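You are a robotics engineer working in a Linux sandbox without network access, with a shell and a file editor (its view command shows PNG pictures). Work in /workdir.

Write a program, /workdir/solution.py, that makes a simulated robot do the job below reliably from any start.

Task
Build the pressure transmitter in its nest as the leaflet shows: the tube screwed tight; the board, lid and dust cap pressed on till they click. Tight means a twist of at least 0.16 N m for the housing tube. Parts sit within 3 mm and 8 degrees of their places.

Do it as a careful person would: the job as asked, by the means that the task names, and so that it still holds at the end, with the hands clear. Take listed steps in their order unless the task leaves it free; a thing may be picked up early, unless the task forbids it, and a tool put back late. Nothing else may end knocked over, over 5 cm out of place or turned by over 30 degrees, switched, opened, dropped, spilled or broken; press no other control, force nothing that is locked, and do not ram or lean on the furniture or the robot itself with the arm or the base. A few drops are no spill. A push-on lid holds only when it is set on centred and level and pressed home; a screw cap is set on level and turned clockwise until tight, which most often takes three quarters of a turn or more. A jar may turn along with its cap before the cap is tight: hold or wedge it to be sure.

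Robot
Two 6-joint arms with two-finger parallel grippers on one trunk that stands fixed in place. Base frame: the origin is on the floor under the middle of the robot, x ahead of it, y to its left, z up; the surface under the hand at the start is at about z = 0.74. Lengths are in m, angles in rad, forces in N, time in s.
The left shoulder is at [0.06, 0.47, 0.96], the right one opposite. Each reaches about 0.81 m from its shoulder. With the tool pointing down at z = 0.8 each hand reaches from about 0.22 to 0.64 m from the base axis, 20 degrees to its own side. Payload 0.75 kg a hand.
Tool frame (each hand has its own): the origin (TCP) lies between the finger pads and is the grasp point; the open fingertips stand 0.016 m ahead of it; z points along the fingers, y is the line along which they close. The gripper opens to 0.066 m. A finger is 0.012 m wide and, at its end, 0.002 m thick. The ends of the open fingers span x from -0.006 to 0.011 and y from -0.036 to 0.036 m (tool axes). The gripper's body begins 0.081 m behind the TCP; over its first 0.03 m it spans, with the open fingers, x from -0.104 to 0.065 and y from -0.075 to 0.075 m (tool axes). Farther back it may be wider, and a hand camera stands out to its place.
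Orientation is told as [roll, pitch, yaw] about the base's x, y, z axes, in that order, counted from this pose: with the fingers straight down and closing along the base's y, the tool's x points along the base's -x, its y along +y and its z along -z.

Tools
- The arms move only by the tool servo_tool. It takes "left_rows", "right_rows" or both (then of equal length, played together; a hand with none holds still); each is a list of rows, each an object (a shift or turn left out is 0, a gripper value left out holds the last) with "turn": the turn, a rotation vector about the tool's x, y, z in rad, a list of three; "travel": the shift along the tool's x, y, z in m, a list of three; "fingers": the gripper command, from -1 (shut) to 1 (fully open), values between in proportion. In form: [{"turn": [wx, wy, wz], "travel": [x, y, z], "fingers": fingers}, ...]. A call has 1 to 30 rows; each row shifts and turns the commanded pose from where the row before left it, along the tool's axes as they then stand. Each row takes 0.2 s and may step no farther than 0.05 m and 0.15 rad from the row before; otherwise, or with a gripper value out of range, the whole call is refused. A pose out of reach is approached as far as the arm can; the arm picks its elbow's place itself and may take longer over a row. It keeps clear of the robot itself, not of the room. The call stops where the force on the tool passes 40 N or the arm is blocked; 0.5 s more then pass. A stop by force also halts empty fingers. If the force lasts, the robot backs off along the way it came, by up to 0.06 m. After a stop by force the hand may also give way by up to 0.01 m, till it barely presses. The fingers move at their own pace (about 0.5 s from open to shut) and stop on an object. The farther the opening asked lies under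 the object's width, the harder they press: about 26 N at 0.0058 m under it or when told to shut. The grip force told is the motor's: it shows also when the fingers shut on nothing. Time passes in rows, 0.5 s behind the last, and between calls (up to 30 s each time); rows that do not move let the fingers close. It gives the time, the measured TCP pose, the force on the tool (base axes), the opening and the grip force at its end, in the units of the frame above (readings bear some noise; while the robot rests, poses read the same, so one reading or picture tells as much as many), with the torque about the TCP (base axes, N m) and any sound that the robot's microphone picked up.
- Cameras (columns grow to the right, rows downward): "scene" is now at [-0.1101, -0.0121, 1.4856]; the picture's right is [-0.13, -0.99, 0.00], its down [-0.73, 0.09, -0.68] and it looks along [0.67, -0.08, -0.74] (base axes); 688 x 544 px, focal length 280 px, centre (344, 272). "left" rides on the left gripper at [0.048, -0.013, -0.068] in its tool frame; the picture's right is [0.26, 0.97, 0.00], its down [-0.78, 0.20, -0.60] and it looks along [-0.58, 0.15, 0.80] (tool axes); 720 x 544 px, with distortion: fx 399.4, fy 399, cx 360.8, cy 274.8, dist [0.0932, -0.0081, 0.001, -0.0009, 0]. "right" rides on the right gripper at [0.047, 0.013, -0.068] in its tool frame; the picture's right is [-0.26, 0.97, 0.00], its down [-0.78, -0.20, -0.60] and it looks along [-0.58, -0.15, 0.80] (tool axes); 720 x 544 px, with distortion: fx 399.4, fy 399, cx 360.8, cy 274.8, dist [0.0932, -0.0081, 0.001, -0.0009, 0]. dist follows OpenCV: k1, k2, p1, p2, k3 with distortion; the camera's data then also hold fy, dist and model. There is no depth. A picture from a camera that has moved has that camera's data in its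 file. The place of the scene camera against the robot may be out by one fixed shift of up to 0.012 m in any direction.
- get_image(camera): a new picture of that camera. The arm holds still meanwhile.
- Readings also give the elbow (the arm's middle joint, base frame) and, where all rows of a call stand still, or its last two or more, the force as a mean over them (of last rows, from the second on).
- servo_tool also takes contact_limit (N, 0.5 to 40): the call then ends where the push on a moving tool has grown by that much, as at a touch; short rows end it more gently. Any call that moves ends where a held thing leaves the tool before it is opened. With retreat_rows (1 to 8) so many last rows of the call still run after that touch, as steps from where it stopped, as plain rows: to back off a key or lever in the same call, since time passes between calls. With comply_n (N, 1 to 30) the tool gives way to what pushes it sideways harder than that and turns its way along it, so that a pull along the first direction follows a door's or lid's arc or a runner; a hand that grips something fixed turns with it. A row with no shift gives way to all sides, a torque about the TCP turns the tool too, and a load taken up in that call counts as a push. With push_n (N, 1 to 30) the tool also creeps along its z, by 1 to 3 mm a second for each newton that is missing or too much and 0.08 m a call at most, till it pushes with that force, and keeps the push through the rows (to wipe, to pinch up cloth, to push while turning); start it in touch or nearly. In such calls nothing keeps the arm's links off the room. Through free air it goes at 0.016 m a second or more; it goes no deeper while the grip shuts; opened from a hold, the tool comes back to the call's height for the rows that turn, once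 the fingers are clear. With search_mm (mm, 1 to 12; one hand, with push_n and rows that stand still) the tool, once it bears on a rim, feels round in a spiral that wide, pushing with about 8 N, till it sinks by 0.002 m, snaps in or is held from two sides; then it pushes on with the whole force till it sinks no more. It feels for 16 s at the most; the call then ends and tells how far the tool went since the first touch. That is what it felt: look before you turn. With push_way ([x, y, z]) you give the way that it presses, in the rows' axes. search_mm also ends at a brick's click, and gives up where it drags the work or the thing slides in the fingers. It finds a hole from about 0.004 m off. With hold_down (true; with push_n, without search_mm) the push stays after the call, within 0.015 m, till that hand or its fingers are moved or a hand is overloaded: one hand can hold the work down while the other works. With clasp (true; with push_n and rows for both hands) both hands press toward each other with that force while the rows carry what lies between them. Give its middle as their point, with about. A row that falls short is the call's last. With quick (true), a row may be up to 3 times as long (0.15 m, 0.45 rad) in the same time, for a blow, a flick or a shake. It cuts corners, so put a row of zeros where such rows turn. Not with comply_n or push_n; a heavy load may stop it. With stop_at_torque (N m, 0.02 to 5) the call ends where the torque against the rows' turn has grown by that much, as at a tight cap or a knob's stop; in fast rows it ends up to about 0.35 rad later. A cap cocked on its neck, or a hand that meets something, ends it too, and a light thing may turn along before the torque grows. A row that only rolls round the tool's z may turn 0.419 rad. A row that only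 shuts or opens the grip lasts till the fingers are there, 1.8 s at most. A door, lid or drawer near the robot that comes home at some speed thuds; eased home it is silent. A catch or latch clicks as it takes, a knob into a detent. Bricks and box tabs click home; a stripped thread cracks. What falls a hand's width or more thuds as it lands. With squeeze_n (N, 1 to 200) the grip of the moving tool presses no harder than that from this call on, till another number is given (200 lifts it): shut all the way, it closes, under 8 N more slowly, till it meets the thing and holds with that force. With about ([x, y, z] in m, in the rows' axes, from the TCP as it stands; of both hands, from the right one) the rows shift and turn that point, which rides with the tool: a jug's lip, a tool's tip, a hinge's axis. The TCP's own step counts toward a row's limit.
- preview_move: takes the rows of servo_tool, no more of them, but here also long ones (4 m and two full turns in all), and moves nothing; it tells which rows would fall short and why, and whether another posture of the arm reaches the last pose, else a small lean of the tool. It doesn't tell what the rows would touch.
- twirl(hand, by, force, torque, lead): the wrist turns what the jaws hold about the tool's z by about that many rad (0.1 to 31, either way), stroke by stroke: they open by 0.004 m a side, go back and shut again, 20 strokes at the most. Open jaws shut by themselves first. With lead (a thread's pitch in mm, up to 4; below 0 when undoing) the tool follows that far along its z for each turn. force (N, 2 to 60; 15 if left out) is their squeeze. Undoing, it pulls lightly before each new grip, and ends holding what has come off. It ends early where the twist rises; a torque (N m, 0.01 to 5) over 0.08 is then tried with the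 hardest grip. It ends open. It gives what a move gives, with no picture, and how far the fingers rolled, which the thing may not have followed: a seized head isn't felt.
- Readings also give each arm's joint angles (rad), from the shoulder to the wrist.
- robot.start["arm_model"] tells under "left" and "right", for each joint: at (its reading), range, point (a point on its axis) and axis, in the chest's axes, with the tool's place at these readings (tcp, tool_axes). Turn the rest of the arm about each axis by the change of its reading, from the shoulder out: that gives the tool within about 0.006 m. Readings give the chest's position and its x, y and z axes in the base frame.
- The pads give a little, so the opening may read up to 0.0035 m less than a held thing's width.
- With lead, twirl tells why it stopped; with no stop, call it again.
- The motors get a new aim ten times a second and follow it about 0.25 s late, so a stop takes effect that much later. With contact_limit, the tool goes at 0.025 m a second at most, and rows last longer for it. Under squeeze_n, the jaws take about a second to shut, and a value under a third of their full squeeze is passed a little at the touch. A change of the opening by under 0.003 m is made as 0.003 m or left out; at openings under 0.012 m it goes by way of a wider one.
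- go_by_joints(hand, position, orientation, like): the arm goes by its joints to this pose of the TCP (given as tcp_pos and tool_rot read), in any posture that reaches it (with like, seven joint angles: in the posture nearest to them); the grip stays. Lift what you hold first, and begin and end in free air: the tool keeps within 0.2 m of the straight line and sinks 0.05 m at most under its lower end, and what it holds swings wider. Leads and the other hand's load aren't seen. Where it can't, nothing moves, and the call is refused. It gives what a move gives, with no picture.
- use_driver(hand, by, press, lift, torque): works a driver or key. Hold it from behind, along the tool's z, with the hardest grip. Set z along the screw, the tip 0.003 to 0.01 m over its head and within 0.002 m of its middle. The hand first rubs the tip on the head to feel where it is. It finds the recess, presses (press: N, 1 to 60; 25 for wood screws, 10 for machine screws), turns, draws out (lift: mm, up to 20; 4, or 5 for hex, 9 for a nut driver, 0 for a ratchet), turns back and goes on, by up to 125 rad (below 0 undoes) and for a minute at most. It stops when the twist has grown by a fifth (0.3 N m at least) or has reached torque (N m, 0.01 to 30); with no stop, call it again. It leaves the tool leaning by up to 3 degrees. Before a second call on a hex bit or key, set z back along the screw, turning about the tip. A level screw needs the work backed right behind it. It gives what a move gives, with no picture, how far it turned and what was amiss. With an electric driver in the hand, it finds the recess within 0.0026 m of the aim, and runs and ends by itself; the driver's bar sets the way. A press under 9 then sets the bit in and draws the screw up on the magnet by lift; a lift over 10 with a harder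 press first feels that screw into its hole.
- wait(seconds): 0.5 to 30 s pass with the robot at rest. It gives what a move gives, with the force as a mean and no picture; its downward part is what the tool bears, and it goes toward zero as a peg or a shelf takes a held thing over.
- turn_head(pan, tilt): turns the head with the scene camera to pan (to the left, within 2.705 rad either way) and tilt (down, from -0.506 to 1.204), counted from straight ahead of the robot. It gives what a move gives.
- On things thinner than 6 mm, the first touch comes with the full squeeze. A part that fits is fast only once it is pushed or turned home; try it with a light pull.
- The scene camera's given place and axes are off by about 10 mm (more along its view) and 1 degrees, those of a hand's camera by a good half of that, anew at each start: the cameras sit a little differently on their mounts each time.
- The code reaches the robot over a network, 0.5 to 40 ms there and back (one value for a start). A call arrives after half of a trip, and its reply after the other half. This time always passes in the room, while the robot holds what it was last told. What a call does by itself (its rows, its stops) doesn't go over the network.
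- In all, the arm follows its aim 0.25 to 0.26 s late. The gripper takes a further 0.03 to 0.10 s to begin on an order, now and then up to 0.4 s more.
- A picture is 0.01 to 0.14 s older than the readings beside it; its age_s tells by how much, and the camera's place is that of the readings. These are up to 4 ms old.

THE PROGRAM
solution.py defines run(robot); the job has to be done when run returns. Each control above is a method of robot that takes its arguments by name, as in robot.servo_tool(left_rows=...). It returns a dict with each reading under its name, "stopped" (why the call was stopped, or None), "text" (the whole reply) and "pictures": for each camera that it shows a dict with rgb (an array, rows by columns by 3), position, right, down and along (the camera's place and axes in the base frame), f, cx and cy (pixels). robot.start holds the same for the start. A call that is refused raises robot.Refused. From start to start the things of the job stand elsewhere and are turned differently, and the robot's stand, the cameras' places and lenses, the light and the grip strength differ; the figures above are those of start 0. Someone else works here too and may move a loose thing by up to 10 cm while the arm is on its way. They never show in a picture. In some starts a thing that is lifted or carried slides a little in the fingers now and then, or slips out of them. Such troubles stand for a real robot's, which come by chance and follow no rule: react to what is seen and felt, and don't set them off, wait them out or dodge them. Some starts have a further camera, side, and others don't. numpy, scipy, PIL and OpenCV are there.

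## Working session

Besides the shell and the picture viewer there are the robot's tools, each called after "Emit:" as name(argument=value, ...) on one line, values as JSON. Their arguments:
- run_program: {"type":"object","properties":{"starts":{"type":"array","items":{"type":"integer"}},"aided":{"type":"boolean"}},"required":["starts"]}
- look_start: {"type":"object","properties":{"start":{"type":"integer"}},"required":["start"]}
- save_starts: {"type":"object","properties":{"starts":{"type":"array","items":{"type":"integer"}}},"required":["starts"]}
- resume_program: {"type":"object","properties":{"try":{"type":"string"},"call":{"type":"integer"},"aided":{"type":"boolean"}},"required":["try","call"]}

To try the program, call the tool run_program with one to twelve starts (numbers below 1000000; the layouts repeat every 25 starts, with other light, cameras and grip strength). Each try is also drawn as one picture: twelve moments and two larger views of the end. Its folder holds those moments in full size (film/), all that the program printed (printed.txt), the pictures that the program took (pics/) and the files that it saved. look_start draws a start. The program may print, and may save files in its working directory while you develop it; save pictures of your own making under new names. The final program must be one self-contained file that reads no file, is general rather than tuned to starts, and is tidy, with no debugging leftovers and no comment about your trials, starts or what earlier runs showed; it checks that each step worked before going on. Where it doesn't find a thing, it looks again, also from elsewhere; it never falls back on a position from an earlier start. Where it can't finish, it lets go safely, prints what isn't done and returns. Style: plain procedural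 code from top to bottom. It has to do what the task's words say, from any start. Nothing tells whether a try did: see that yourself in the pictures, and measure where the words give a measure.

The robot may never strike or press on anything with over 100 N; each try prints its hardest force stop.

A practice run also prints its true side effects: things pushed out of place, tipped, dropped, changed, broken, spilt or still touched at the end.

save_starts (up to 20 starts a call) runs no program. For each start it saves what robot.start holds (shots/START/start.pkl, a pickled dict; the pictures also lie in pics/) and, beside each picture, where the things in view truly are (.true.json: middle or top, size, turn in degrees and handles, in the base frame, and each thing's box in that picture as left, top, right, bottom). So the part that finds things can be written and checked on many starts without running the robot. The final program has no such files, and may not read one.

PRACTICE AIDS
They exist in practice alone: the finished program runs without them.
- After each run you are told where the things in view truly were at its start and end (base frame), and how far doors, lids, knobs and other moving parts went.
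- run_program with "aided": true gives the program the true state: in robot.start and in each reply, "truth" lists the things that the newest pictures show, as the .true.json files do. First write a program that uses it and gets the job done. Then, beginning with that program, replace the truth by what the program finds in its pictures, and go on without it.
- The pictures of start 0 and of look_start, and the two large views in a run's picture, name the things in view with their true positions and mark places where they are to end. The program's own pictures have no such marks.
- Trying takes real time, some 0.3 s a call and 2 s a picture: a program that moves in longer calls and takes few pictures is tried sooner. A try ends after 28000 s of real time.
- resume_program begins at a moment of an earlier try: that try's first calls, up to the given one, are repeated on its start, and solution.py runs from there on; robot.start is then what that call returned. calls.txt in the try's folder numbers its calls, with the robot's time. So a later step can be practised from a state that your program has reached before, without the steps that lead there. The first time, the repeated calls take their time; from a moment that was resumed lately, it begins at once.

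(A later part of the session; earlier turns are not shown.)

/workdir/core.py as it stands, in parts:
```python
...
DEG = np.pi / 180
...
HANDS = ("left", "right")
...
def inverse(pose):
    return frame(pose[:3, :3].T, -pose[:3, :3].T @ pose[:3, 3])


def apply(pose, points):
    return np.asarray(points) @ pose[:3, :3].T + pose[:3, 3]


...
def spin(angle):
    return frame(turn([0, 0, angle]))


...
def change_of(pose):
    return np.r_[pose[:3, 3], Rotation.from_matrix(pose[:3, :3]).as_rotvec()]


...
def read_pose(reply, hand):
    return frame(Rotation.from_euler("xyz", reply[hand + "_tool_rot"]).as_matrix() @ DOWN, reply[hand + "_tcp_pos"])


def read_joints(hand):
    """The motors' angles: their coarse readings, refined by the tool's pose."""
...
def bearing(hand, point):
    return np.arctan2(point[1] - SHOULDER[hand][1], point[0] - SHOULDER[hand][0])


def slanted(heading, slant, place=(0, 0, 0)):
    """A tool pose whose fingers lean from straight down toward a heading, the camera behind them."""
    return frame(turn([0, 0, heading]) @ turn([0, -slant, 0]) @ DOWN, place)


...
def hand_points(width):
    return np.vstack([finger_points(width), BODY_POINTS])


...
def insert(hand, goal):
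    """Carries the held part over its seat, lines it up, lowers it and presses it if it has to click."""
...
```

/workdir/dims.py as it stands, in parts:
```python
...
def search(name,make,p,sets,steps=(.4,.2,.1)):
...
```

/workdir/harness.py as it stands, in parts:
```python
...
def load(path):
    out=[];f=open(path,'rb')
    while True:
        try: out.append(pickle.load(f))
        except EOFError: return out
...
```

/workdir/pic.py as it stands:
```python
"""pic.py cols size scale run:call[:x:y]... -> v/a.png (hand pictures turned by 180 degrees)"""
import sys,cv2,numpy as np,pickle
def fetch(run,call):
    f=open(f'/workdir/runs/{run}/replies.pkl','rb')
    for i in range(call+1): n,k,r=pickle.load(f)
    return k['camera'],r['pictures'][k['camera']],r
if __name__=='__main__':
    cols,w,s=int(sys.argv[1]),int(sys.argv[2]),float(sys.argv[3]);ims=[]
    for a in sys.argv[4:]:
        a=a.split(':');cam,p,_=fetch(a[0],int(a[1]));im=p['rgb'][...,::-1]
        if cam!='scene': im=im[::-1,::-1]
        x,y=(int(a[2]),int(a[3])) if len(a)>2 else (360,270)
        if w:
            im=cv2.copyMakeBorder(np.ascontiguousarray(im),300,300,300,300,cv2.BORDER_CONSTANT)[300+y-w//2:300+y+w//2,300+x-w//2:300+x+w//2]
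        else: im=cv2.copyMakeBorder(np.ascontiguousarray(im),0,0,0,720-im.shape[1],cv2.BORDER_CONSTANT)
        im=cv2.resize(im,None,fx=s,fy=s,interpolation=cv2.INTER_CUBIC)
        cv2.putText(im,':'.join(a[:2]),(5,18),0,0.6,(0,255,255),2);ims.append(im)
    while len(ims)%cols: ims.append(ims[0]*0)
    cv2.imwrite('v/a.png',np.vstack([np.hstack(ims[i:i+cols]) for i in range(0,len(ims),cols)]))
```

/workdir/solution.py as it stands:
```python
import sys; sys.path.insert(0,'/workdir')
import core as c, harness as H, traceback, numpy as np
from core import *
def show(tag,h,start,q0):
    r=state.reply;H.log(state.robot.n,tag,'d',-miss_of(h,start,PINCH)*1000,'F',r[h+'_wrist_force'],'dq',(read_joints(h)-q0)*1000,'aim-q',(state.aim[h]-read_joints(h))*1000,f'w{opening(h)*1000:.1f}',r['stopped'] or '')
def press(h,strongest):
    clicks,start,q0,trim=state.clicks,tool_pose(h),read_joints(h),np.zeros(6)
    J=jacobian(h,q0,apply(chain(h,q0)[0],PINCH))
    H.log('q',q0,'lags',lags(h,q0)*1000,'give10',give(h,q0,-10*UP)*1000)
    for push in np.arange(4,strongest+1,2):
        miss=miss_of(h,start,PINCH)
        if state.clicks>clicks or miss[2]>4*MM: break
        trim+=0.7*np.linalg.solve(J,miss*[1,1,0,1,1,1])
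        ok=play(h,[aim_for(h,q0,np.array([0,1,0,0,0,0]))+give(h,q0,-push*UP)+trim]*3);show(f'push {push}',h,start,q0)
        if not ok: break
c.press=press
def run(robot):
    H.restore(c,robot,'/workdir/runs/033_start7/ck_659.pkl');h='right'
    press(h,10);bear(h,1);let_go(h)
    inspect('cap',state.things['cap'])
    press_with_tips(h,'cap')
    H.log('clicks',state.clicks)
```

View /workdir/v/a.png

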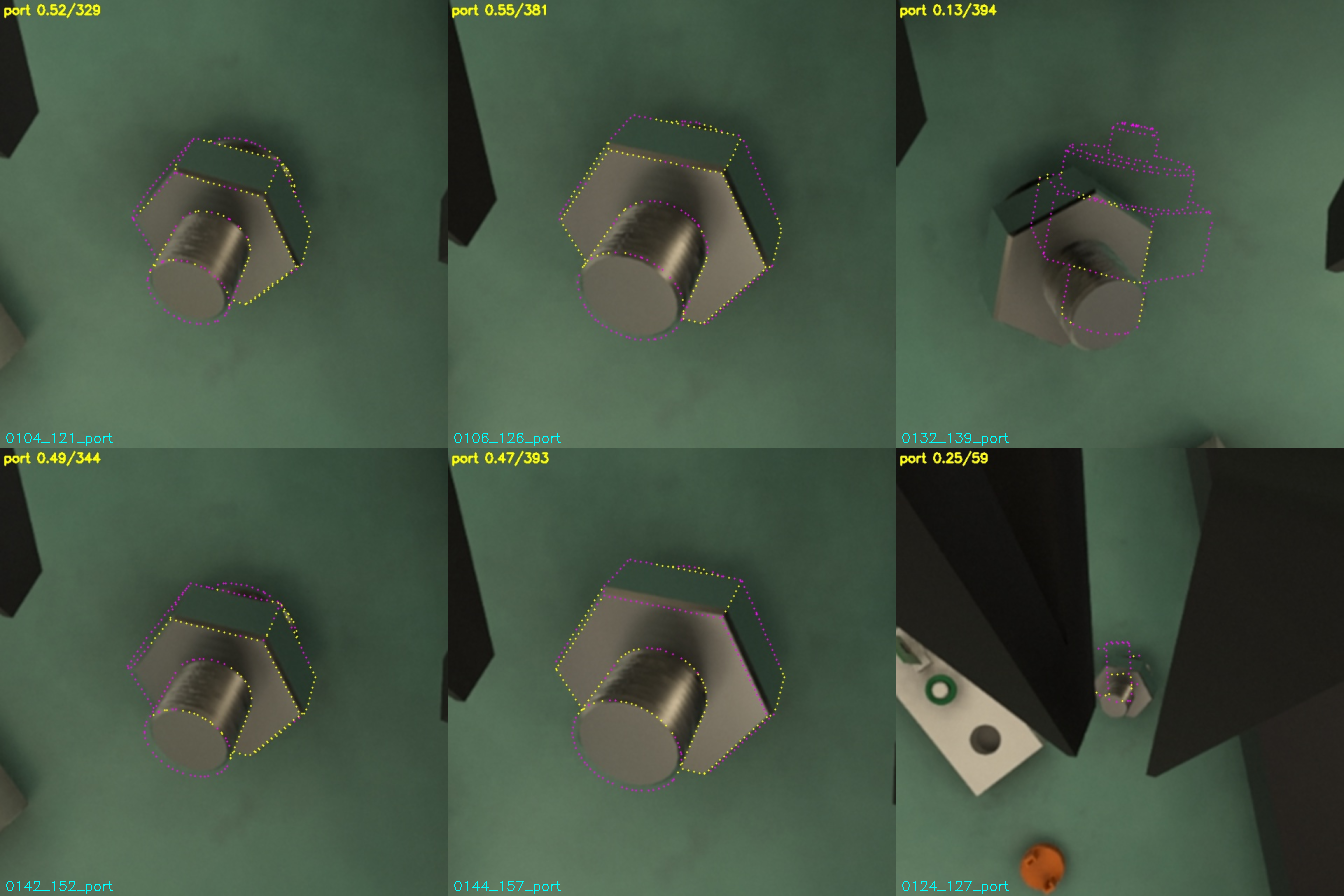

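```bash
cd /workdir && python3 - <<'EOF'
import harness as H, glob, re, collections, pickle
L=H.load('runs/033_start8/replies.pkl')
for i in (109,110): print(i,len(L[i][1]['left_rows']),L[i][2]['text'][:900],L[i][2].keys(),'\n')
C=collections.Counter();ex={}
for d in sorted(glob.glob('runs/03[1-3]*')):
    try: f=open(d+'/replies.pkl','rb')
    except: continue
    i=-1
    while True:
        try: n,k,r=pickle.load(f);i+=1
        except Exception: break
        if n=='start': continue
        t=r if isinstance(r,str) else '|'.join(l for l in r.get('text','').split('\n') if not re.match(r'(clock|left_|right_|chest|head|truth)',l))
        key=n+' '+re.sub(r'-?[\d.]+','#',t)[:230];C[key]+=1;ex.setdefault(key,(d[5:],i))
for k,v in C.most_common(): print(v,ex[k],k)
EOF
```

```text
109 9 clock: 197.5
left_tcp_pos: [0.258, 0.2007, 0.8078]
left_tool_rot: [-0.237, 0.674, -2.171]
left_wrist_force: [-3.1, 6.3, 3.9]
left_torque: [0.22, 0.08, 0.1]
left_opening: 0.0581
left_gripper_force: 0.1
left_joint angles: [1.169, 0.604, 0.0, 1.759, -0.401, 1.398, -0.723]
left_elbow: [0.146, 0.2679, 1.173]
left hand out of reach, approached as far as the arm can: row 3 (row 3: the arm would meet the robot's body; short by 0.006 m and 0.0 rad)
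right_tcp_pos: [0.3065, -0.4381, 1.0005]
right_tool_rot: [0.037, -0.045, 0.178]
right_wrist_force: [3.9, 0.5, -1.5]
right_torque: [0.05, -0.12, -0.02]
right_opening: 0.0659
right_gripper_force: 0.1
right_joint angles: [0.096, -0.372, 0.0, 2.149, 0.042, 1.325, -0.093]
right_elbow: [0.0071, -0.475, 1.2609]
left joints allow a turn about the tool's z of: [0.0, -3.665]
chest position: [-0.0001, -0.0, 0.9599]
chest axes: [[1.0, 0.0, 0.0], [0.0, 1.0, 0.0], [ dict_keys(['stopped', 'text', 'clock', 'left_tcp_pos', 'left_tool_rot', 'left_wrist_force', 'left_torque', 'left_opening', 'left_gripper_force', 'left_joint angles', 'left_elbow', 'left hand out of reach, approached as far as the arm can', 'right_tcp_pos', 'right_tool_rot', 'right_wrist_force', 'right_torque', 'right_opening', 'right_gripper_force', 'right_joint angles', 'right_elbow', "left joints allow a turn about the tool's z of", 'chest position', 'chest axes', 'head pan, tilt', 'truth']) 

110 3 clock: 198.6
left_tcp_pos: [0.255, 0.2034, 0.8312]
left_tool_rot: [-0.259, 0.681, -2.178]
left_wrist_force: [2.1, -4.6, -4.8]
left_torque: [-0.17, -0.09, -0.09]
left_opening: 0.0581
left_gripper_force: 0.1
left_joint angles: [1.169, 0.553, 0.0, 1.758, -0.391, 1.463, -0.747]
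left_elbow: [0.1409, 0.278, 1.1841]
right_tcp_pos: [0.3064, -0.4382, 1.0005]
right_tool_rot: [0.037, -0.045, 0.178]
right_wrist_force: [3.4, 0.6, -1.2]
right_torque: [0.06, -0.13, -0.03]
right_opening: 0.0659
right_gripper_force: 0.0
right_joint angles: [0.096, -0.372, 0.0, 2.149, 0.042, 1.325, -0.093]
right_elbow: [0.006, -0.475, 1.261]
left joints allow a turn about the tool's z of: [2.269, -3.665]
chest position: [-0.0001, -0.0, 0.9599]
chest axes: [[1.0, 0.0, 0.0], [0.0, 1.0, 0.0], [0.0, 0.0, 1.0]]
head pan, tilt: [0.0, 0.951] dict_keys(['stopped', 'text', 'clock', 'left_tcp_pos', 'left_tool_rot', 'left_wrist_force', 'left_torque', 'left_opening', 'left_gripper_force', 'left_joint angles', 'left_elbow', 'right_tcp_pos', 'right_tool_rot', 'right_wrist_force', 'right_torque', 'right_opening', 'right_gripper_force', 'right_joint angles', 'right_elbow', "left joints allow a turn about the tool's z of", 'chest position', 'chest axes', 'head pan, tilt', 'truth']) 

2544 ('031_start0', 5) servo_tool left joints allow a turn about the tool's z of: [#, #]
1755 ('031_start0', 24) servo_tool right joints allow a turn about the tool's z of: [#, #]
1351 ('031_start0', 4) get_image taken
918 ('033_start4', 628) servo_tool right joints allow a turn about the tool's z of: [#, #]|stops so far: #, the hardest at # N
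242 ('033_start4', 633) servo_tool left joints allow a turn about the tool's z of: [#, #]|stops so far: #, the hardest at # N
227 ('031_start0', 1) go_by_joints 
49 ('033_start4', 638) go_by_joints stops so far: #, the hardest at # N
20 ('031_start0', 3) turn_head 
11 ('031_start0', 714) servo_tool right joints allow a turn about the tool's z of: [#, #]|heard: snap
8 ('033_start4', 627) servo_tool right joints allow a turn about the tool's z of: [#, #]|stops so far: #, the hardest at # N|stopped in row # (right hand): the force on the tool passed its limit at # N (the readings are from after the stop); the commanded pose is
7 ('033_start14', 99) servo_tool left hand out of reach, approached as far as the arm can: row # (row #: the arm would meet the robot's body; short by # m and # rad)|left joints allow a turn about the tool's z of: [#, #]
3 ('031_start0', 492) servo_tool left joints allow a turn about the tool's z of: [#, #]|heard: snap
3 ('031_start0', 660) servo_tool left joints allow a turn about the tool's z of: [#, #]|stopped in row # (left hand): the torque grew by the amount asked; the commanded pose is now the measured one
3 ('033_start8', 123) servo_tool left hand out of reach, approached as far as the arm can: row # (row #: joint # at its end (# is at the shoulder); short by # m and # rad)|left joints allow a turn about the tool's z of: [#, #]
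2 ('032_start3', 524) servo_tool right joints allow a turn about the tool's z of: [#, #]|stopped in row # (right hand): the torque grew by the amount asked; the commanded pose is now the measured one
1 ('031_start0', 75) servo_tool left joints allow a turn about the tool's z of: [#, #]|stopped in row # (left hand): the held thing left the tool; the commanded pose is now the measured one
1 ('033_start4', 739) servo_tool left joints allow a turn about the tool's z of: [#, #]|stops so far: #, the hardest at # N|stopped in row # (left hand): the force on the tool passed its limit at # N (the readings are from after the stop); the commanded pose is n
1 ('033_start4', 857) servo_tool left joints allow a turn about the tool's z of: [#, #]|heard: snap|stops so far: #, the hardest at # N
1 ('033_start7', 2053) servo_tool right joints allow a turn about the tool's z of: [#, #]|heard: snap|stops so far: #, the hardest at # N
```

```bash
cd /workdir && python3 - <<'EOF'
import harness as H, glob, re, collections, pickle, numpy as np, core as c
for d in sorted(glob.glob('runs/03[1-3]*')):
    try: f=open(d+'/replies.pkl','rb')
    except: continue
    i=-1
    while True:
        try: n,k,r=pickle.load(f);i+=1
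        except Exception: break
        if isinstance(r,dict):
            for key in r:
                if 'out of reach' in key:
                    h=key.split()[0];c.state.reply=r;t=c.read_pose(r,h);P=c.apply(t,c.BODY_POINTS)
                    print(d[5:],i,len(k[h+'_rows']),r[key],r[h+'_tcp_pos'],'q',c.read_joints(h),'wrist',c.apply(t,[0,0,-.2]),'body minx',P[P[:,0].argmin()],r[h+'_elbow'])
f=open('runs/033_start4/replies.pkl','rb')
for i in range(628): n,k,r=pickle.load(f)
print(r['stopped'])
EOF
sed -n '/^74 plan/,/^122 /p' runs/033_start14/log.txt | cut -c1-150 | tail -32
```

```text
033_start14 99 2 row 1 (row 1: the arm would meet the robot's body; short by 0.01 m and 0.017 rad) [0.2835, 0.313, 0.7808] q [-1.06  0.48  2.23  0.76  1.03  0.42] wrist [0.22 0.19 0.93] body minx [0.16 0.17 0.92] [0.1539, 0.3039, 1.199]
033_start14 102 2 row 1 (row 1: the arm would meet the robot's body; short by 0.004 m and 0.017 rad) [0.2836, 0.3128, 0.7806] q [-1.06  0.48  2.23  0.76  1.03  0.43] wrist [0.21 0.19 0.93] body minx [0.16 0.17 0.92] [0.1539, 0.3039, 1.199]
033_start8 51 10 row 7 (row 7: the arm would meet the robot's body; short by 0.012 m and 0.052 rad) [0.2148, 0.2565, 0.8384] q [-0.97  0.01  2.39  0.05  0.76 -0.04] wrist [0.21 0.25 1.04] body minx [0.13 0.24 0.95] [0.0961, 0.417, 1.2591]
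033_start8 109 9 row 3 (row 3: the arm would meet the robot's body; short by 0.006 m and 0.0 rad) [0.258, 0.2007, 0.8078] q [-1.17  0.6   1.76  0.4   1.4   0.72] wrist [0.23 0.07 0.96] body minx [0.16 0.14 0.89] [0.146, 0.2679, 1.173]
033_start8 123 18 row 1 (row 1: joint 5 at its end (1 is at the shoulder); short by 0.007 m and 0.0 rad) [0.2551, 0.2031, 1.1021] q [-1.17  0.24  1.27  0.48  2.19  1.04] wrist [0.23 0.07 1.25] body minx [0.16 0.14 1.18] [0.111, 0.3501, 1.2369]
033_start8 125 30 row 1 (row 1: joint 5 at its end (1 is at the shoulder); short by 0.015 m and 0.105 rad) [0.2541, 0.2007, 1.1048] q [-1.18  0.24  1.27  0.49  2.19  1.07] wrist [0.22 0.07 1.26] body minx [0.16 0.14 1.18] [0.11, 0.3498, 1.237]
033_start8 131 3 row 2 (row 2: the arm would meet the robot's body; short by 0.008 m and 0.0 rad) [0.2193, 0.2263, 0.8396] q [-1.44  0.06  2.63  1.47  0.69  0.87] wrist [0.09 0.26 0.98] body minx [0.03 0.25 0.98] [0.0698, 0.3921, 1.256]
033_start8 135 25 row 19 (row 19: the arm would meet the robot's body; short by 0.001 m and 0.087 rad) [0.2148, 0.2749, 0.8491] q [-1.06 -0.05  2.43  0.27  0.81  0.2 ] wrist [0.18 0.25 1.05] body minx [0.12 0.29 0.95] [0.0821, 0.43, 1.262]
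033_start8 152 11 row 3 (row 3: the arm would meet the robot's body; short by 0.006 m and 0.0 rad) [0.2568, 0.2028, 0.8128] q [-1.16  0.59  1.76  0.38  1.41  0.76] wrist [0.23 0.08 0.97] body minx [0.16 0.15 0.89] [0.1468, 0.2721, 1.1759]
033_start8 165 12 row 1 (row 1: joint 5 at its end (1 is at the shoulder); short by 0.008 m and 0.017 rad) [0.2561, 0.2034, 1.0947] q [-1.15  0.26  1.28  0.46  2.19  1.06] wrist [0.24 0.07 1.24] body minx [0.16 0.14 1.17] [0.1141, 0.3469, 1.235]
stopped in row 3 (right hand): the force on the tool passed its limit at 40 N (the readings are from after the stop); the commanded pose is now the measured one
89 inch left True [ 1.2 -0.7  1.8  0.3 -2.  -0.4] z792.5 push 0 F[-5.4, 5.4, 2.4] w50.9
90 inch left True [ 1.2 -0.7  1.9  0.2 -2.2 -0.4] z792.4 push 0 F[-6.3, 4.6, 1.7] w50.9
90 settle left True 10 calls [ 1.2 -0.7  1.9  0.2 -2.2 -0.4]
92 inch left True [ 1.  -0.9  2.4  0.8 -9.2 -5.4] z749.6 push 0 F[-2.5, 2.1, 2.9] w50.9
93 inch left True [-1.1 -0.   0.3  3.6  4.4 -2.6] z751.6 push 0 F[9.9, -6.6, -6.3] w50.9
94 inch left True [ 0.1 -0.  -0.2 -1.6 -2.3  1.5] z752.2 push 0 F[5.0, -3.3, -6.9] w50.9
94 settle left True 3 calls [ 0.1 -0.  -0.2 -1.6 -2.3  1.5]
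95 set_fingers left True -> 39.3 23.8N
96 pick left  
99 inch left True [-4.5  3.9 -1.9  5.1  1.2  8.6] z773.5 push 0 F[-0.6, 4.5, 11.8] w39.3
100 inch left True [-4.5  4.  -1.9  4.7  0.1 10.3] z773.5 push 0 F[-0.8, 3.8, 11.3] w39.3
101 inch left True [-4.6  3.9 -1.9  4.1  0.2 10.1] z773.4 push 2 F[0.6, 4.4, 11.8] w39.3
102 inch left True [-4.9  3.3 -1.9  3.9 -0.8 11.4] z773.3 push 2 F[-0.4, 4.2, 10.7] w39.3
103 inch left True [-3.9  3.4 -2.   3.7 -0.7 10.9] z773.3 push 3 F[-0.4, 2.9, 12.0] w39.3
104 inch left True [-4.5  5.5 -1.7  8.2 -2.2 16.2] z773.0 push 3 F[1.7, -2.4, 3.2] w39.3
105 inch left True [-6.4  3.3 -2.9  0.6  9.5  8.2] z773.9 push 0 F[2.0, 1.1, 4.3] w39.3
106 inch left True [-6.   4.6 -2.6 11.   9.4 11.3] z774.5 push 0 F[4.1, -5.6, -6.8] w39.3
107 inch left True [-6.   4.1 -2.4  8.6 10.8  7.4] z774.9 push 2 F[1.1, -0.1, 3.8] w39.3
108 inch left True [-5.4  3.3 -1.3  7.6  2.9 10.3] z774.2 push 2 F[1.3, 1.3, 1.9] w39.3
109 inch left True [-4.3  3.4 -2.   7.8  3.   9.5] z774.2 push 3 F[1.8, 0.3, 4.6] w39.3
110 inch left True [-4.2  5.4 -1.1 10.9 -1.3 14.5] z773.4 push 3 F[0.1, 0.9, 7.2] w39.3
111 inch left True [-6.3  5.9 -2.2 12.1  3.9 15.2] z773.6 push 3 F[3.3, -3.7, 2.6] w39.3
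112 inch left True [-7.   4.1 -2.  11.5  4.  15.4] z773.6 push 4 F[2.0, 2.6, 5.0] w39.3
113 inch left True [-5.5  5.8 -1.7  7.2 -3.1  8.6] z773.3 push 4 F[-2.1, 5.9, 1.8] w39.3
114 inch left True [-6.   8.9 -2.  32.2  7.3 11.7] z773.4 push 4 F[4.0, -6.8, -7.4] w39.3
115 inch left True [-8.   9.2 -2.2 30.9 15.2 -2.1] z773.6 push 4 F[4.4, -2.1, 1.6] w39.3
116 inch left True [-10.7   7.   -2.   30.1  19.   -3.9] z773.6 push 5 F[6.0, -4.6, 1.5] w39.3
117 inch left True [-8.3  4.4 -1.1 10.2 -1.5 -1.7] z772.6 push 5 F[-0.2, 5.9, 2.6] w39.3
117 lower left  19 calls left 14.8
118 bear left True (0.5,) z[300.46 309.56 765.19] F[-1.4, 0.9, -4.3] twist 0.05 w39.3
120 set_down left  
122 examine   tube True [296.62 300.01 760.  ] lean 91 TRUE [287 300 761] yaw 16.0 tilt 91
```

```bash
cd /workdir && python3 pic.py 2 0 1 033_start8:4 033_start14:4; python3 - <<'EOF'
import pickle
s=pickle.load(open('/workdir/shots/8/start.pkl','rb'))
print(s.keys());print(s['arm_model']['left'])
EOF
```

```text
dict_keys(['stopped', 'text', 'clock', 'left_tcp_pos', 'left_tool_rot', 'left_wrist_force', 'left_torque', 'left_opening', 'left_gripper_force', 'left_joint angles', 'left_elbow', 'right_tcp_pos', 'right_tool_rot', 'right_wrist_force', 'right_torque', 'right_opening', 'right_gripper_force', 'right_joint angles', 'right_elbow', 'chest position', 'chest axes', 'head pan, tilt', 'pictures', 'arm_model'])
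{'at': [0.57386, -0.03508, 0.0, 1.75772, 0.00192, 1.43414, 0.5709], 'range': [[-3.05433, 3.05433], [-1.81514, 1.22173], [0.0, 0.0], [0.03491, 3.10669], [-3.05433, 3.05433], [-1.8326, 2.19911], [-3.05433, 3.05433]], 'point': [[0.06, 0.47, -0.048], [0.06, 0.47, 0.0], [0.06, 0.47, 0.0], [0.1011, 0.4434, 0.3019], [0.2672, 0.3361, 0.2717], [0.3502, 0.2824, 0.2566], [0.3488, 0.2831, 0.1518]], 'axis': [[0.0, 0.0, -1.0], [0.5429, 0.8398, 0.0], [0.0, 0.0, 0.0], [0.5429, 0.8398, 0.0], [-0.8302, 0.5366, 0.1511], [0.5426, 0.84, -0.0018], [0.0136, -0.0066, 0.9999]], 'slides': [False, False, False, False, False, False, False], 'tcp': [0.3475, 0.2837, 0.0568], 'tool_axes': [[-0.9999, 0.0018, 0.0128], [0.0019, 1.0, 0.0066], [-0.0128, 0.0066, -0.9999]]}
```

View /workdir/runs/033_start8/film.png

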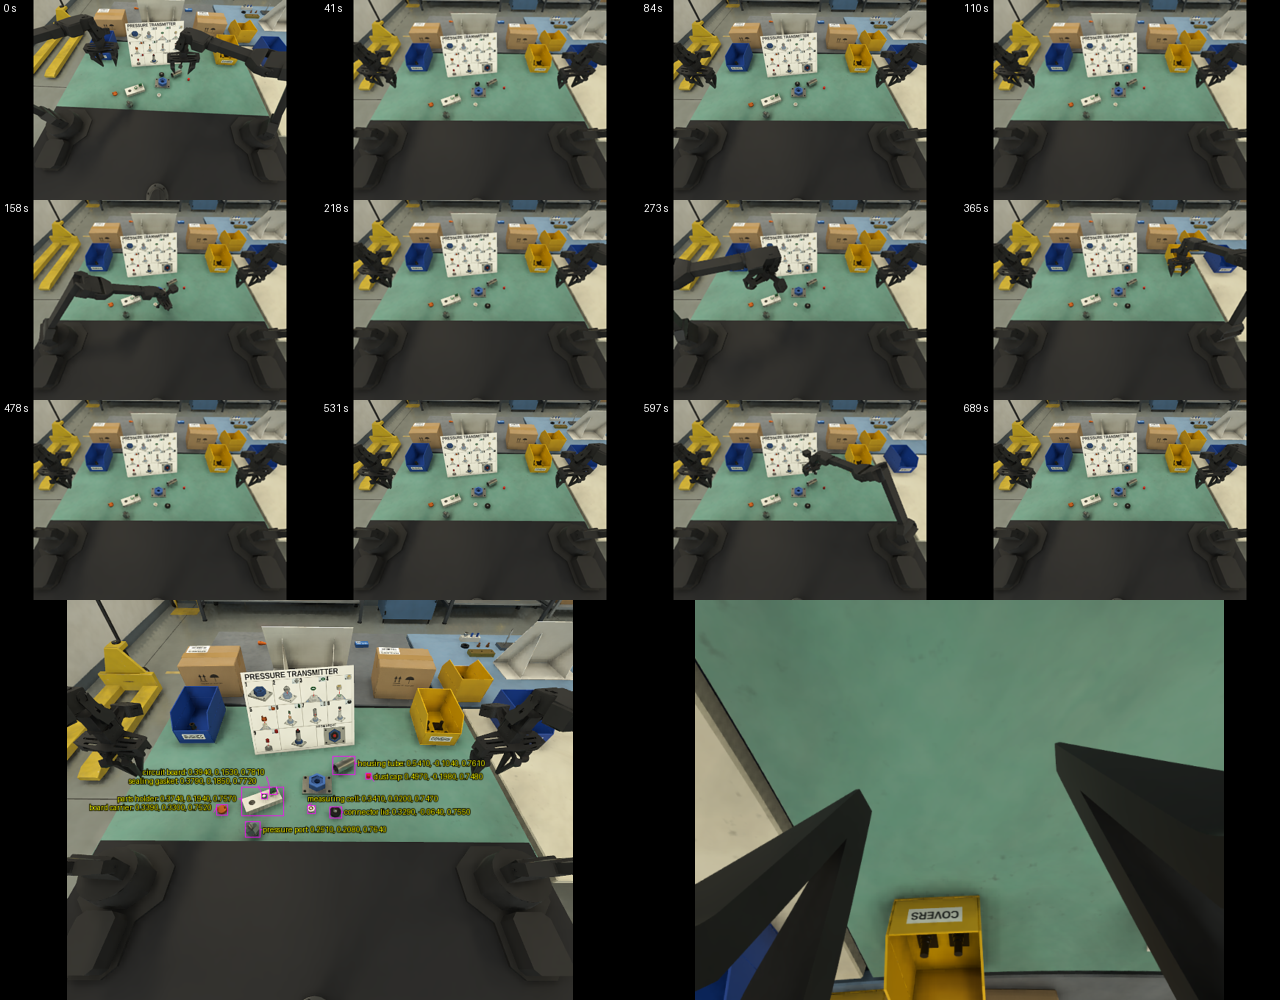

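```bash
cd /workdir && cat > exp.py <<'EOF'
import sys; sys.path.insert(0,'/workdir')
import core as c, harness as H, numpy as np, pickle
from core import *
def run(robot):
    vars(state).update(robot=robot,reply=robot.start,held={},errors={h:np.zeros(18) for h in HANDS})
    h='left';here=read_pose(robot.start,h);out=[]
    def rows(poses):
        ms=[change_of(inverse(a)@b) for a,b in zip([here]+poses,poses)]
        return [{'travel':m[:3].tolist(),'turn':m[3:].tolist()} for m in ms]
    for y in (0.0,0.2,0.3):
      for head,sl,roll in ((None,0,0),(None,0,90),(None,0,-90),(0,20,0),(0,40,0),(None,35,0),(None,-20,0),(0,0,0)):
        for mode in ('in','down'):
            if mode=='in': pts=[(x,y,0.76) for x in np.arange(0.40,0.12,-0.01)]
            else: pts=[(0.12,y,z) for z in np.arange(1.04,0.76,-0.01)]
            poses=[slanted(bearing(h,(0.25,y)) if head is None else head,sl*DEG,p)@spin(roll*DEG) for p in pts]
            try: t=robot.preview_move(left_rows=rows(poses))['text']
            except robot.Refused as e: t='refused '+str(e)
            out.append((y,head,sl,roll,mode,poses,t));H.log(y,head,sl,roll,mode,t[:400].replace('\n','|'))
    pickle.dump(out,open('probe.pkl','wb'))
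EOF
cp exp.py solution.py
```

```text
(no output)
```

Emit:
run_program(starts=[8])

```text
start 8: the program ran to its end; ended at 2 s after 48 calls; force stops 0; side effects: none; picture: runs/036_start8/film.png
truly, at the start (base frame, m): pressure port middle [0.251, 0.208, 0.764], turned 75.0 degrees; sealing gasket middle [0.379, 0.185, 0.772], turned -64.0 degrees; measuring cell middle [0.341, 0.02, 0.747], turned 51.0 degrees; board carrier middle [0.339, 0.33, 0.752], turned -67.0 degrees; circuit board middle [0.394, 0.153, 0.781], turned -64.0 degrees; housing tube middle [0.541, -0.104, 0.761], turned -55.0 degrees; connector lid middle [0.534, 0.01, 0.754], turned -133.0 degrees; dust cap middle [0.497, -0.198, 0.748], turned -172.0 degrees; parts holder middle [0.374, 0.194, 0.757], turned -64.0 degrees; transmitter leaflet middle [0.738, 0.064, 0.873], turned -81.0 degrees
truly, at the end (base frame, m): pressure port middle [0.251, 0.208, 0.764], turned 75.0 degrees; sealing gasket middle [0.379, 0.185, 0.772], turned -64.0 degrees; measuring cell middle [0.341, 0.02, 0.747], turned 51.0 degrees; board carrier middle [0.339, 0.33, 0.752], turned -67.0 degrees; circuit board middle [0.394, 0.153, 0.781], turned -64.0 degrees; housing tube middle [0.541, -0.104, 0.761], turned -55.0 degrees; connector lid middle [0.534, 0.01, 0.754], turned -133.0 degrees; dust cap middle [0.497, -0.198, 0.748], turned -172.0 degrees; parts holder middle [0.374, 0.194, 0.757], turned -64.0 degrees; transmitter leaflet middle [0.738, 0.064, 0.873], turned -81.0 degrees
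```

```bash
cd /workdir && cut -c1-260 runs/036_start8/log.txt | head -20
```

```text
0.0 None 0 0 in left hand would fall short: row 18, 19, 20, 21, 22, 23, 24, 25, 26, 27, 28, 29 (row 18: the arm would meet the robot's body; short by 0.011 m and 0.0 rad; no clear posture reaches the last pose from here)
0.0 None 0 0 down left hand would fall short: row 21, 22, 23, 24, 25, 26, 27, 28, 29 (row 21: the arm would meet the robot's body; short by 0.008 m and 0.0 rad; no clear posture reaches the last pose from here)
0.0 None 0 90 in left hand would fall short: row 20, 21, 22, 23, 24, 25, 26, 27, 28, 29 (row 20: the arm would meet the robot's body; short by 0.011 m and 0.0 rad; no clear posture reaches the last pose from here)
0.0 None 0 90 down left hand would fall short: row 21, 22, 23, 24, 25, 26, 27, 28, 29 (row 21: the arm would meet the robot's body; short by 0.008 m and 0.0 rad; no clear posture reaches the last pose from here)
0.0 None 0 -90 in left hand would fall short: row 20, 21, 22, 23, 24, 25, 26, 27, 28, 29 (row 20: the arm would meet the robot's body; short by 0.013 m and 0.0 rad; no clear posture reaches the last pose from here)
0.0 None 0 -90 down left hand would fall short: row 21, 22, 23, 24, 25, 26, 27, 28, 29 (row 21: the arm would meet the robot's body; short by 0.008 m and 0.0 rad; no clear posture reaches the last pose from here)
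0.0 0 20 0 in left hand would fall short: row 15, 16, 17, 18, 19, 20, 21, 22, 23, 24, 25, 26, 27, 28, 29 (row 15: the arm would meet the robot's body; short by 0.004 m and 0.0 rad; no clear posture reaches the last pose from here)
0.0 0 20 0 down left hand would fall short: row 21, 22, 23, 24, 25, 26, 27, 28, 29 (row 21: the arm would meet the robot's body; short by 0.011 m and 0.0 rad; no clear posture reaches the last pose from here)
0.0 0 40 0 in left hand would fall short: row 14, 15, 16, 17, 18, 19, 20, 21, 22, 23, 24, 25, 26, 27, 28, 29 (row 14: the arm would meet the robot's body; short by 0.007 m and 0.0 rad; no clear posture reaches the last pose from here)
0.0 0 40 0 down left hand would fall short: row 21, 22, 23, 24, 25, 26, 27, 28, 29 (row 21: the arm would meet the robot's body; short by 0.011 m and 0.0 rad; no clear posture reaches the last pose from here)
0.0 None 35 0 in left hand would fall short: row 15, 16, 17, 18, 19, 20, 21, 22, 23, 24, 25, 26, 27, 28, 29 (row 15: the arm would meet the robot's body; short by 0.011 m and 0.0 rad; no clear posture reaches the last pose from here)
0.0 None 35 0 down left hand would fall short: row 21, 22, 23, 24, 25, 26, 27, 28, 29 (row 21: the arm would meet the robot's body; short by 0.011 m and 0.0 rad; no clear posture reaches the last pose from here)
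0.0 None -20 0 in left hand would fall short: row 1, 2, 3, 4, 5, 6, 7, 8, 9, 10, 11, 12, 13, 14, 15, 16, 17, 18, 19, 20, 21, 22, 23, 24, 25, 26, 27, 28, 29 (row 1: joint 2 at its end (1 is at the shoulder); short by 0.055 m and 0.175 rad; no clear posture reac
0.0 None -20 0 down left hand would fall short: row 1, 21, 22, 23, 24, 25, 26, 27, 28, 29 (row 1: joint 5 at its end (1 is at the shoulder); short by 0.007 m and 0.017 rad; no clear posture reaches the last pose from here)
0.0 0 0 0 in left hand would fall short: row 21, 22, 23, 24, 25, 26, 27, 28, 29 (row 21: the arm would meet the robot's body; short by 0.006 m and 0.0 rad; no clear posture reaches the last pose from here)
0.0 0 0 0 down left hand would fall short: row 21, 22, 23, 24, 25, 26, 27, 28, 29 (row 21: the arm would meet the robot's body; short by 0.008 m and 0.0 rad; no clear posture reaches the last pose from here)
0.2 None 0 0 in left hand would fall short: row 18, 19, 20, 21, 22, 23, 24, 25, 26, 27, 28, 29 (row 18: the arm would meet the robot's body; short by 0.009 m and 0.0 rad; no clear posture reaches the last pose from here)
0.2 None 0 0 down left hand would fall short: row 21, 22, 23, 24, 25, 26, 27, 28, 29 (row 21: the arm would meet the robot's body; short by 0.009 m and 0.0 rad; no clear posture reaches the last pose from here)
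0.2 None 0 90 in left hand would fall short: row 19, 20, 21, 22, 23, 24, 25, 26, 27, 28, 29 (row 19: the arm would meet the robot's body; short by 0.011 m and 0.0 rad; no clear posture reaches the last pose from here)
0.2 None 0 90 down left hand would fall short: row 21, 22, 23, 24, 25, 26, 27, 28, 29 (row 21: the arm would meet the robot's body; short by 0.011 m and 0.0 rad; no clear posture reaches the last pose from here)
```

```bash
cd /workdir && python3 - <<'EOF'
import pickle,re,numpy as np,core as c,harness
from core import *
D=pickle.load(open('runs/036_start8/probe.pkl','rb'));P=hand_points(0.066);rows=[]
for y,head,sl,roll,mode,poses,t in D:
    m=re.search(r"row (\d+): the arm would meet the robot's body; short by ([\d.]+)",t)
    if not m: continue
    p=poses[int(m[1])-1].copy();p[0 if mode=='in' else 2,3]+=float(m[2])
    Q=apply(p,P);rows.append((mode,Q))
    print(y,head,sl,roll,mode,p[:3,3]*1000,'min z %.0f'%(Q[:,2].min()*1000),' min x below 0.83/0.86/0.9/0.95:',[round(Q[Q[:,2]<z][:,0].min()*1000) if (Q[:,2]<z).any() else None for z in (.83,.86,.9,.95)])
EOF
```

```text
0.0 None 0 0 in [241.   0. 760.] min z 742  min x below 0.83/0.86/0.9/0.95: [167, 158, 158, 158]
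0.0 None 0 0 down [120.   0. 848.] min z 830  min x below 0.83/0.86/0.9/0.95: [None, 71, 46, 37]
0.0 None 0 90 in [221.   0. 760.] min z 742  min x below 0.83/0.86/0.9/0.95: [173, 115, 115, 115]
0.0 None 0 90 down [120.   0. 848.] min z 830  min x below 0.83/0.86/0.9/0.95: [None, 94, 72, 14]
0.0 None 0 -90 in [223.   0. 760.] min z 742  min x below 0.83/0.86/0.9/0.95: [152, 152, 152, 152]
0.0 None 0 -90 down [120.   0. 848.] min z 830  min x below 0.83/0.86/0.9/0.95: [None, 87, 62, 49]
0.0 0 20 0 in [264.   0. 760.] min z 740  min x below 0.83/0.86/0.9/0.95: [169, 169, 169, 161]
0.0 0 20 0 down [120.   0. 851.] min z 831  min x below 0.83/0.86/0.9/0.95: [None, 96, 36, 25]
0.0 0 40 0 in [277.   0. 760.] min z 741  min x below 0.83/0.86/0.9/0.95: [165, 149, 118, 102]
0.0 0 40 0 down [120.   0. 851.] min z 832  min x below 0.83/0.86/0.9/0.95: [None, 28, 8, -8]
0.0 None 35 0 in [271.   0. 760.] min z 741  min x below 0.83/0.86/0.9/0.95: [167, 167, 167, 167]
0.0 None 35 0 down [120.   0. 851.] min z 832  min x below 0.83/0.86/0.9/0.95: [None, 55, 22, 16]
0.0 0 0 0 in [206.   0. 760.] min z 742  min x below 0.83/0.86/0.9/0.95: [140, 140, 140, 140]
0.0 0 0 0 down [120.   0. 848.] min z 830  min x below 0.83/0.86/0.9/0.95: [None, 102, 84, 54]
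0.2 None 0 0 in [239. 200. 760.] min z 742  min x below 0.83/0.86/0.9/0.95: [165, 157, 157, 157]
0.2 None 0 0 down [120. 200. 849.] min z 831  min x below 0.83/0.86/0.9/0.95: [None, 73, 46, 38]
0.2 None 0 90 in [231. 200. 760.] min z 742  min x below 0.83/0.86/0.9/0.95: [173, 132, 132, 132]
0.2 None 0 90 down [120. 200. 851.] min z 833  min x below 0.83/0.86/0.9/0.95: [None, 87, 66, 21]
0.2 None 0 -90 in [231. 200. 760.] min z 742  min x below 0.83/0.86/0.9/0.95: [162, 158, 158, 158]
0.2 None 0 -90 down [120. 200. 849.] min z 831  min x below 0.83/0.86/0.9/0.95: [None, 80, 53, 47]
0.2 0 20 0 in [264. 200. 760.] min z 740  min x below 0.83/0.86/0.9/0.95: [169, 169, 169, 161]
0.2 0 20 0 down [120. 200. 852.] min z 832  min x below 0.83/0.86/0.9/0.95: [None, 96, 36, 25]
0.2 0 40 0 in [277. 200. 760.] min z 741  min x below 0.83/0.86/0.9/0.95: [165, 149, 118, 102]
0.2 0 40 0 down [120. 200. 852.] min z 833  min x below 0.83/0.86/0.9/0.95: [None, 28, 8, 7]
0.2 None 35 0 in [275. 200. 760.] min z 741  min x below 0.83/0.86/0.9/0.95: [160, 160, 160, 154]
0.2 None 35 0 down [120. 200. 852.] min z 833  min x below 0.83/0.86/0.9/0.95: [None, 53, 15, 5]
0.2 None -20 0 in [229. 200. 760.] min z 744  min x below 0.83/0.86/0.9/0.95: [166, 164, 164, 164]
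0.2 None -20 0 down [120. 200. 849.] min z 833  min x below 0.83/0.86/0.9/0.95: [None, 75, 63, 55]
0.2 0 0 0 in [230. 200. 760.] min z 742  min x below 0.83/0.86/0.9/0.95: [164, 164, 164, 164]
0.2 0 0 0 down [120. 200. 849.] min z 831  min x below 0.83/0.86/0.9/0.95: [None, 102, 84, 54]
0.3 None 0 0 in [237. 300. 760.] min z 742  min x below 0.83/0.86/0.9/0.95: [167, 160, 160, 160]
0.3 None 0 0 down [120. 300. 849.] min z 831  min x below 0.83/0.86/0.9/0.95: [None, 77, 50, 43]
0.3 None 0 90 in [240. 300. 760.] min z 742  min x below 0.83/0.86/0.9/0.95: [176, 154, 154, 154]
0.3 None 0 90 down [120. 300. 851.] min z 833  min x below 0.83/0.86/0.9/0.95: [None, 81, 60, 34]
0.3 None 0 -90 in [240. 300. 760.] min z 742  min x below 0.83/0.86/0.9/0.95: [168, 160, 160, 160]
0.3 None 0 -90 down [120. 300. 850.] min z 832  min x below 0.83/0.86/0.9/0.95: [None, 75, 48, 40]
0.3 0 20 0 in [264. 300. 760.] min z 740  min x below 0.83/0.86/0.9/0.95: [169, 169, 169, 161]
0.3 0 20 0 down [120. 300. 852.] min z 832  min x below 0.83/0.86/0.9/0.95: [None, 96, 36, 25]
0.3 0 40 0 in [277. 300. 760.] min z 741  min x below 0.83/0.86/0.9/0.95: [165, 149, 118, 102]
0.3 0 40 0 down [120. 300. 854.] min z 835  min x below 0.83/0.86/0.9/0.95: [None, 82, 8, 7]
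0.3 None 35 0 down [120. 300. 853.] min z 834  min x below 0.83/0.86/0.9/0.95: [None, 62, 13, 1]
0.3 None -20 0 in [222. 300. 760.] min z 744  min x below 0.83/0.86/0.9/0.95: [166, 166, 166, 166]
0.3 None -20 0 down [120. 300. 850.] min z 834  min x below 0.83/0.86/0.9/0.95: [None, 81, 69, 64]
0.3 0 0 0 in [230. 300. 760.] min z 742  min x below 0.83/0.86/0.9/0.95: [164, 164, 164, 164]
0.3 0 0 0 down [120. 300. 851.] min z 833  min x below 0.83/0.86/0.9/0.95: [None, 102, 87, 54]
```

```bash
cd /workdir && python3 pic.py 3 0 0.7 033_start2:244 033_start2:246 033_start2:251 033_start2:242 033_start4:351 033_start4:357 2>&1 | tail -3; sed -n '/^242 find/,/^251 plan/p' runs/033_start2/log.txt | cut -c1-150; python3 - <<'EOF'
import pic
for n in (246,251):
    cam,p,r=pic.fetch('033_start2',n);t=r['truth'];print(n,cam,[(x['name'],x['centre']) for x in (t['things'] if isinstance(t,dict) else t)])
EOF
```

```text
    return k['camera'],r['pictures'][k['camera']],r
           ~^^^^^^^^^^
KeyError: 'camera'
242 find   tube True [695.02 244.19 759.63] lean 92 TRUE [371 215 780] yaw -127.0 tilt 179
246 examine   cap False [457.13 -17.84 747.63] lean 0 TRUE [447 -19 748] yaw -178.0 tilt 0
251 examine   cap True [393.03 -51.93 747.67] lean 0 TRUE [447 -19 748] yaw -178.0 tilt 0
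251 find   cap True [393.03 -51.93 747.67] lean 0 TRUE [447 -19 748] yaw -178.0 tilt 0
251 plan   gasket cost 2.04 left relay False q [-0.42  0.62  1.63 -0.06  0.68  0.25] [-0.68  0.83  1.12 -0.03  0.98  0.12]
246 right []
251 right []
```

View /workdir/v/a.png

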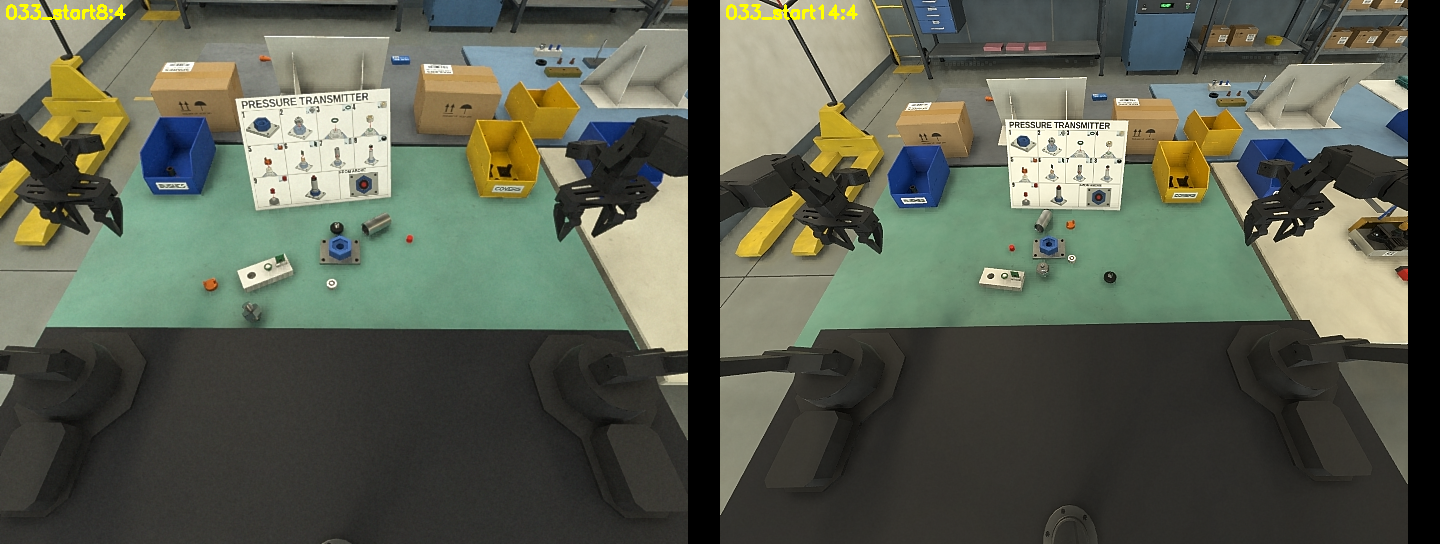

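```bash
cd /workdir && python3 - <<'EOF'
import pickle
f=open('runs/033_start2/replies.pkl','rb');o=[]
for i in range(255):
    n,k,r=pickle.load(f)
    if n=='get_image' and k['camera']=='scene': o.append(i)
print(o)
EOF
python3 pic.py 3 200 2.4 033_start2:111:320:250 033_start2:246 033_start2:251 033_start4:351 033_start4:357 033_start7:188
```

```text
[4, 45, 46, 55, 74, 111, 130, 135, 211, 216, 249]
```

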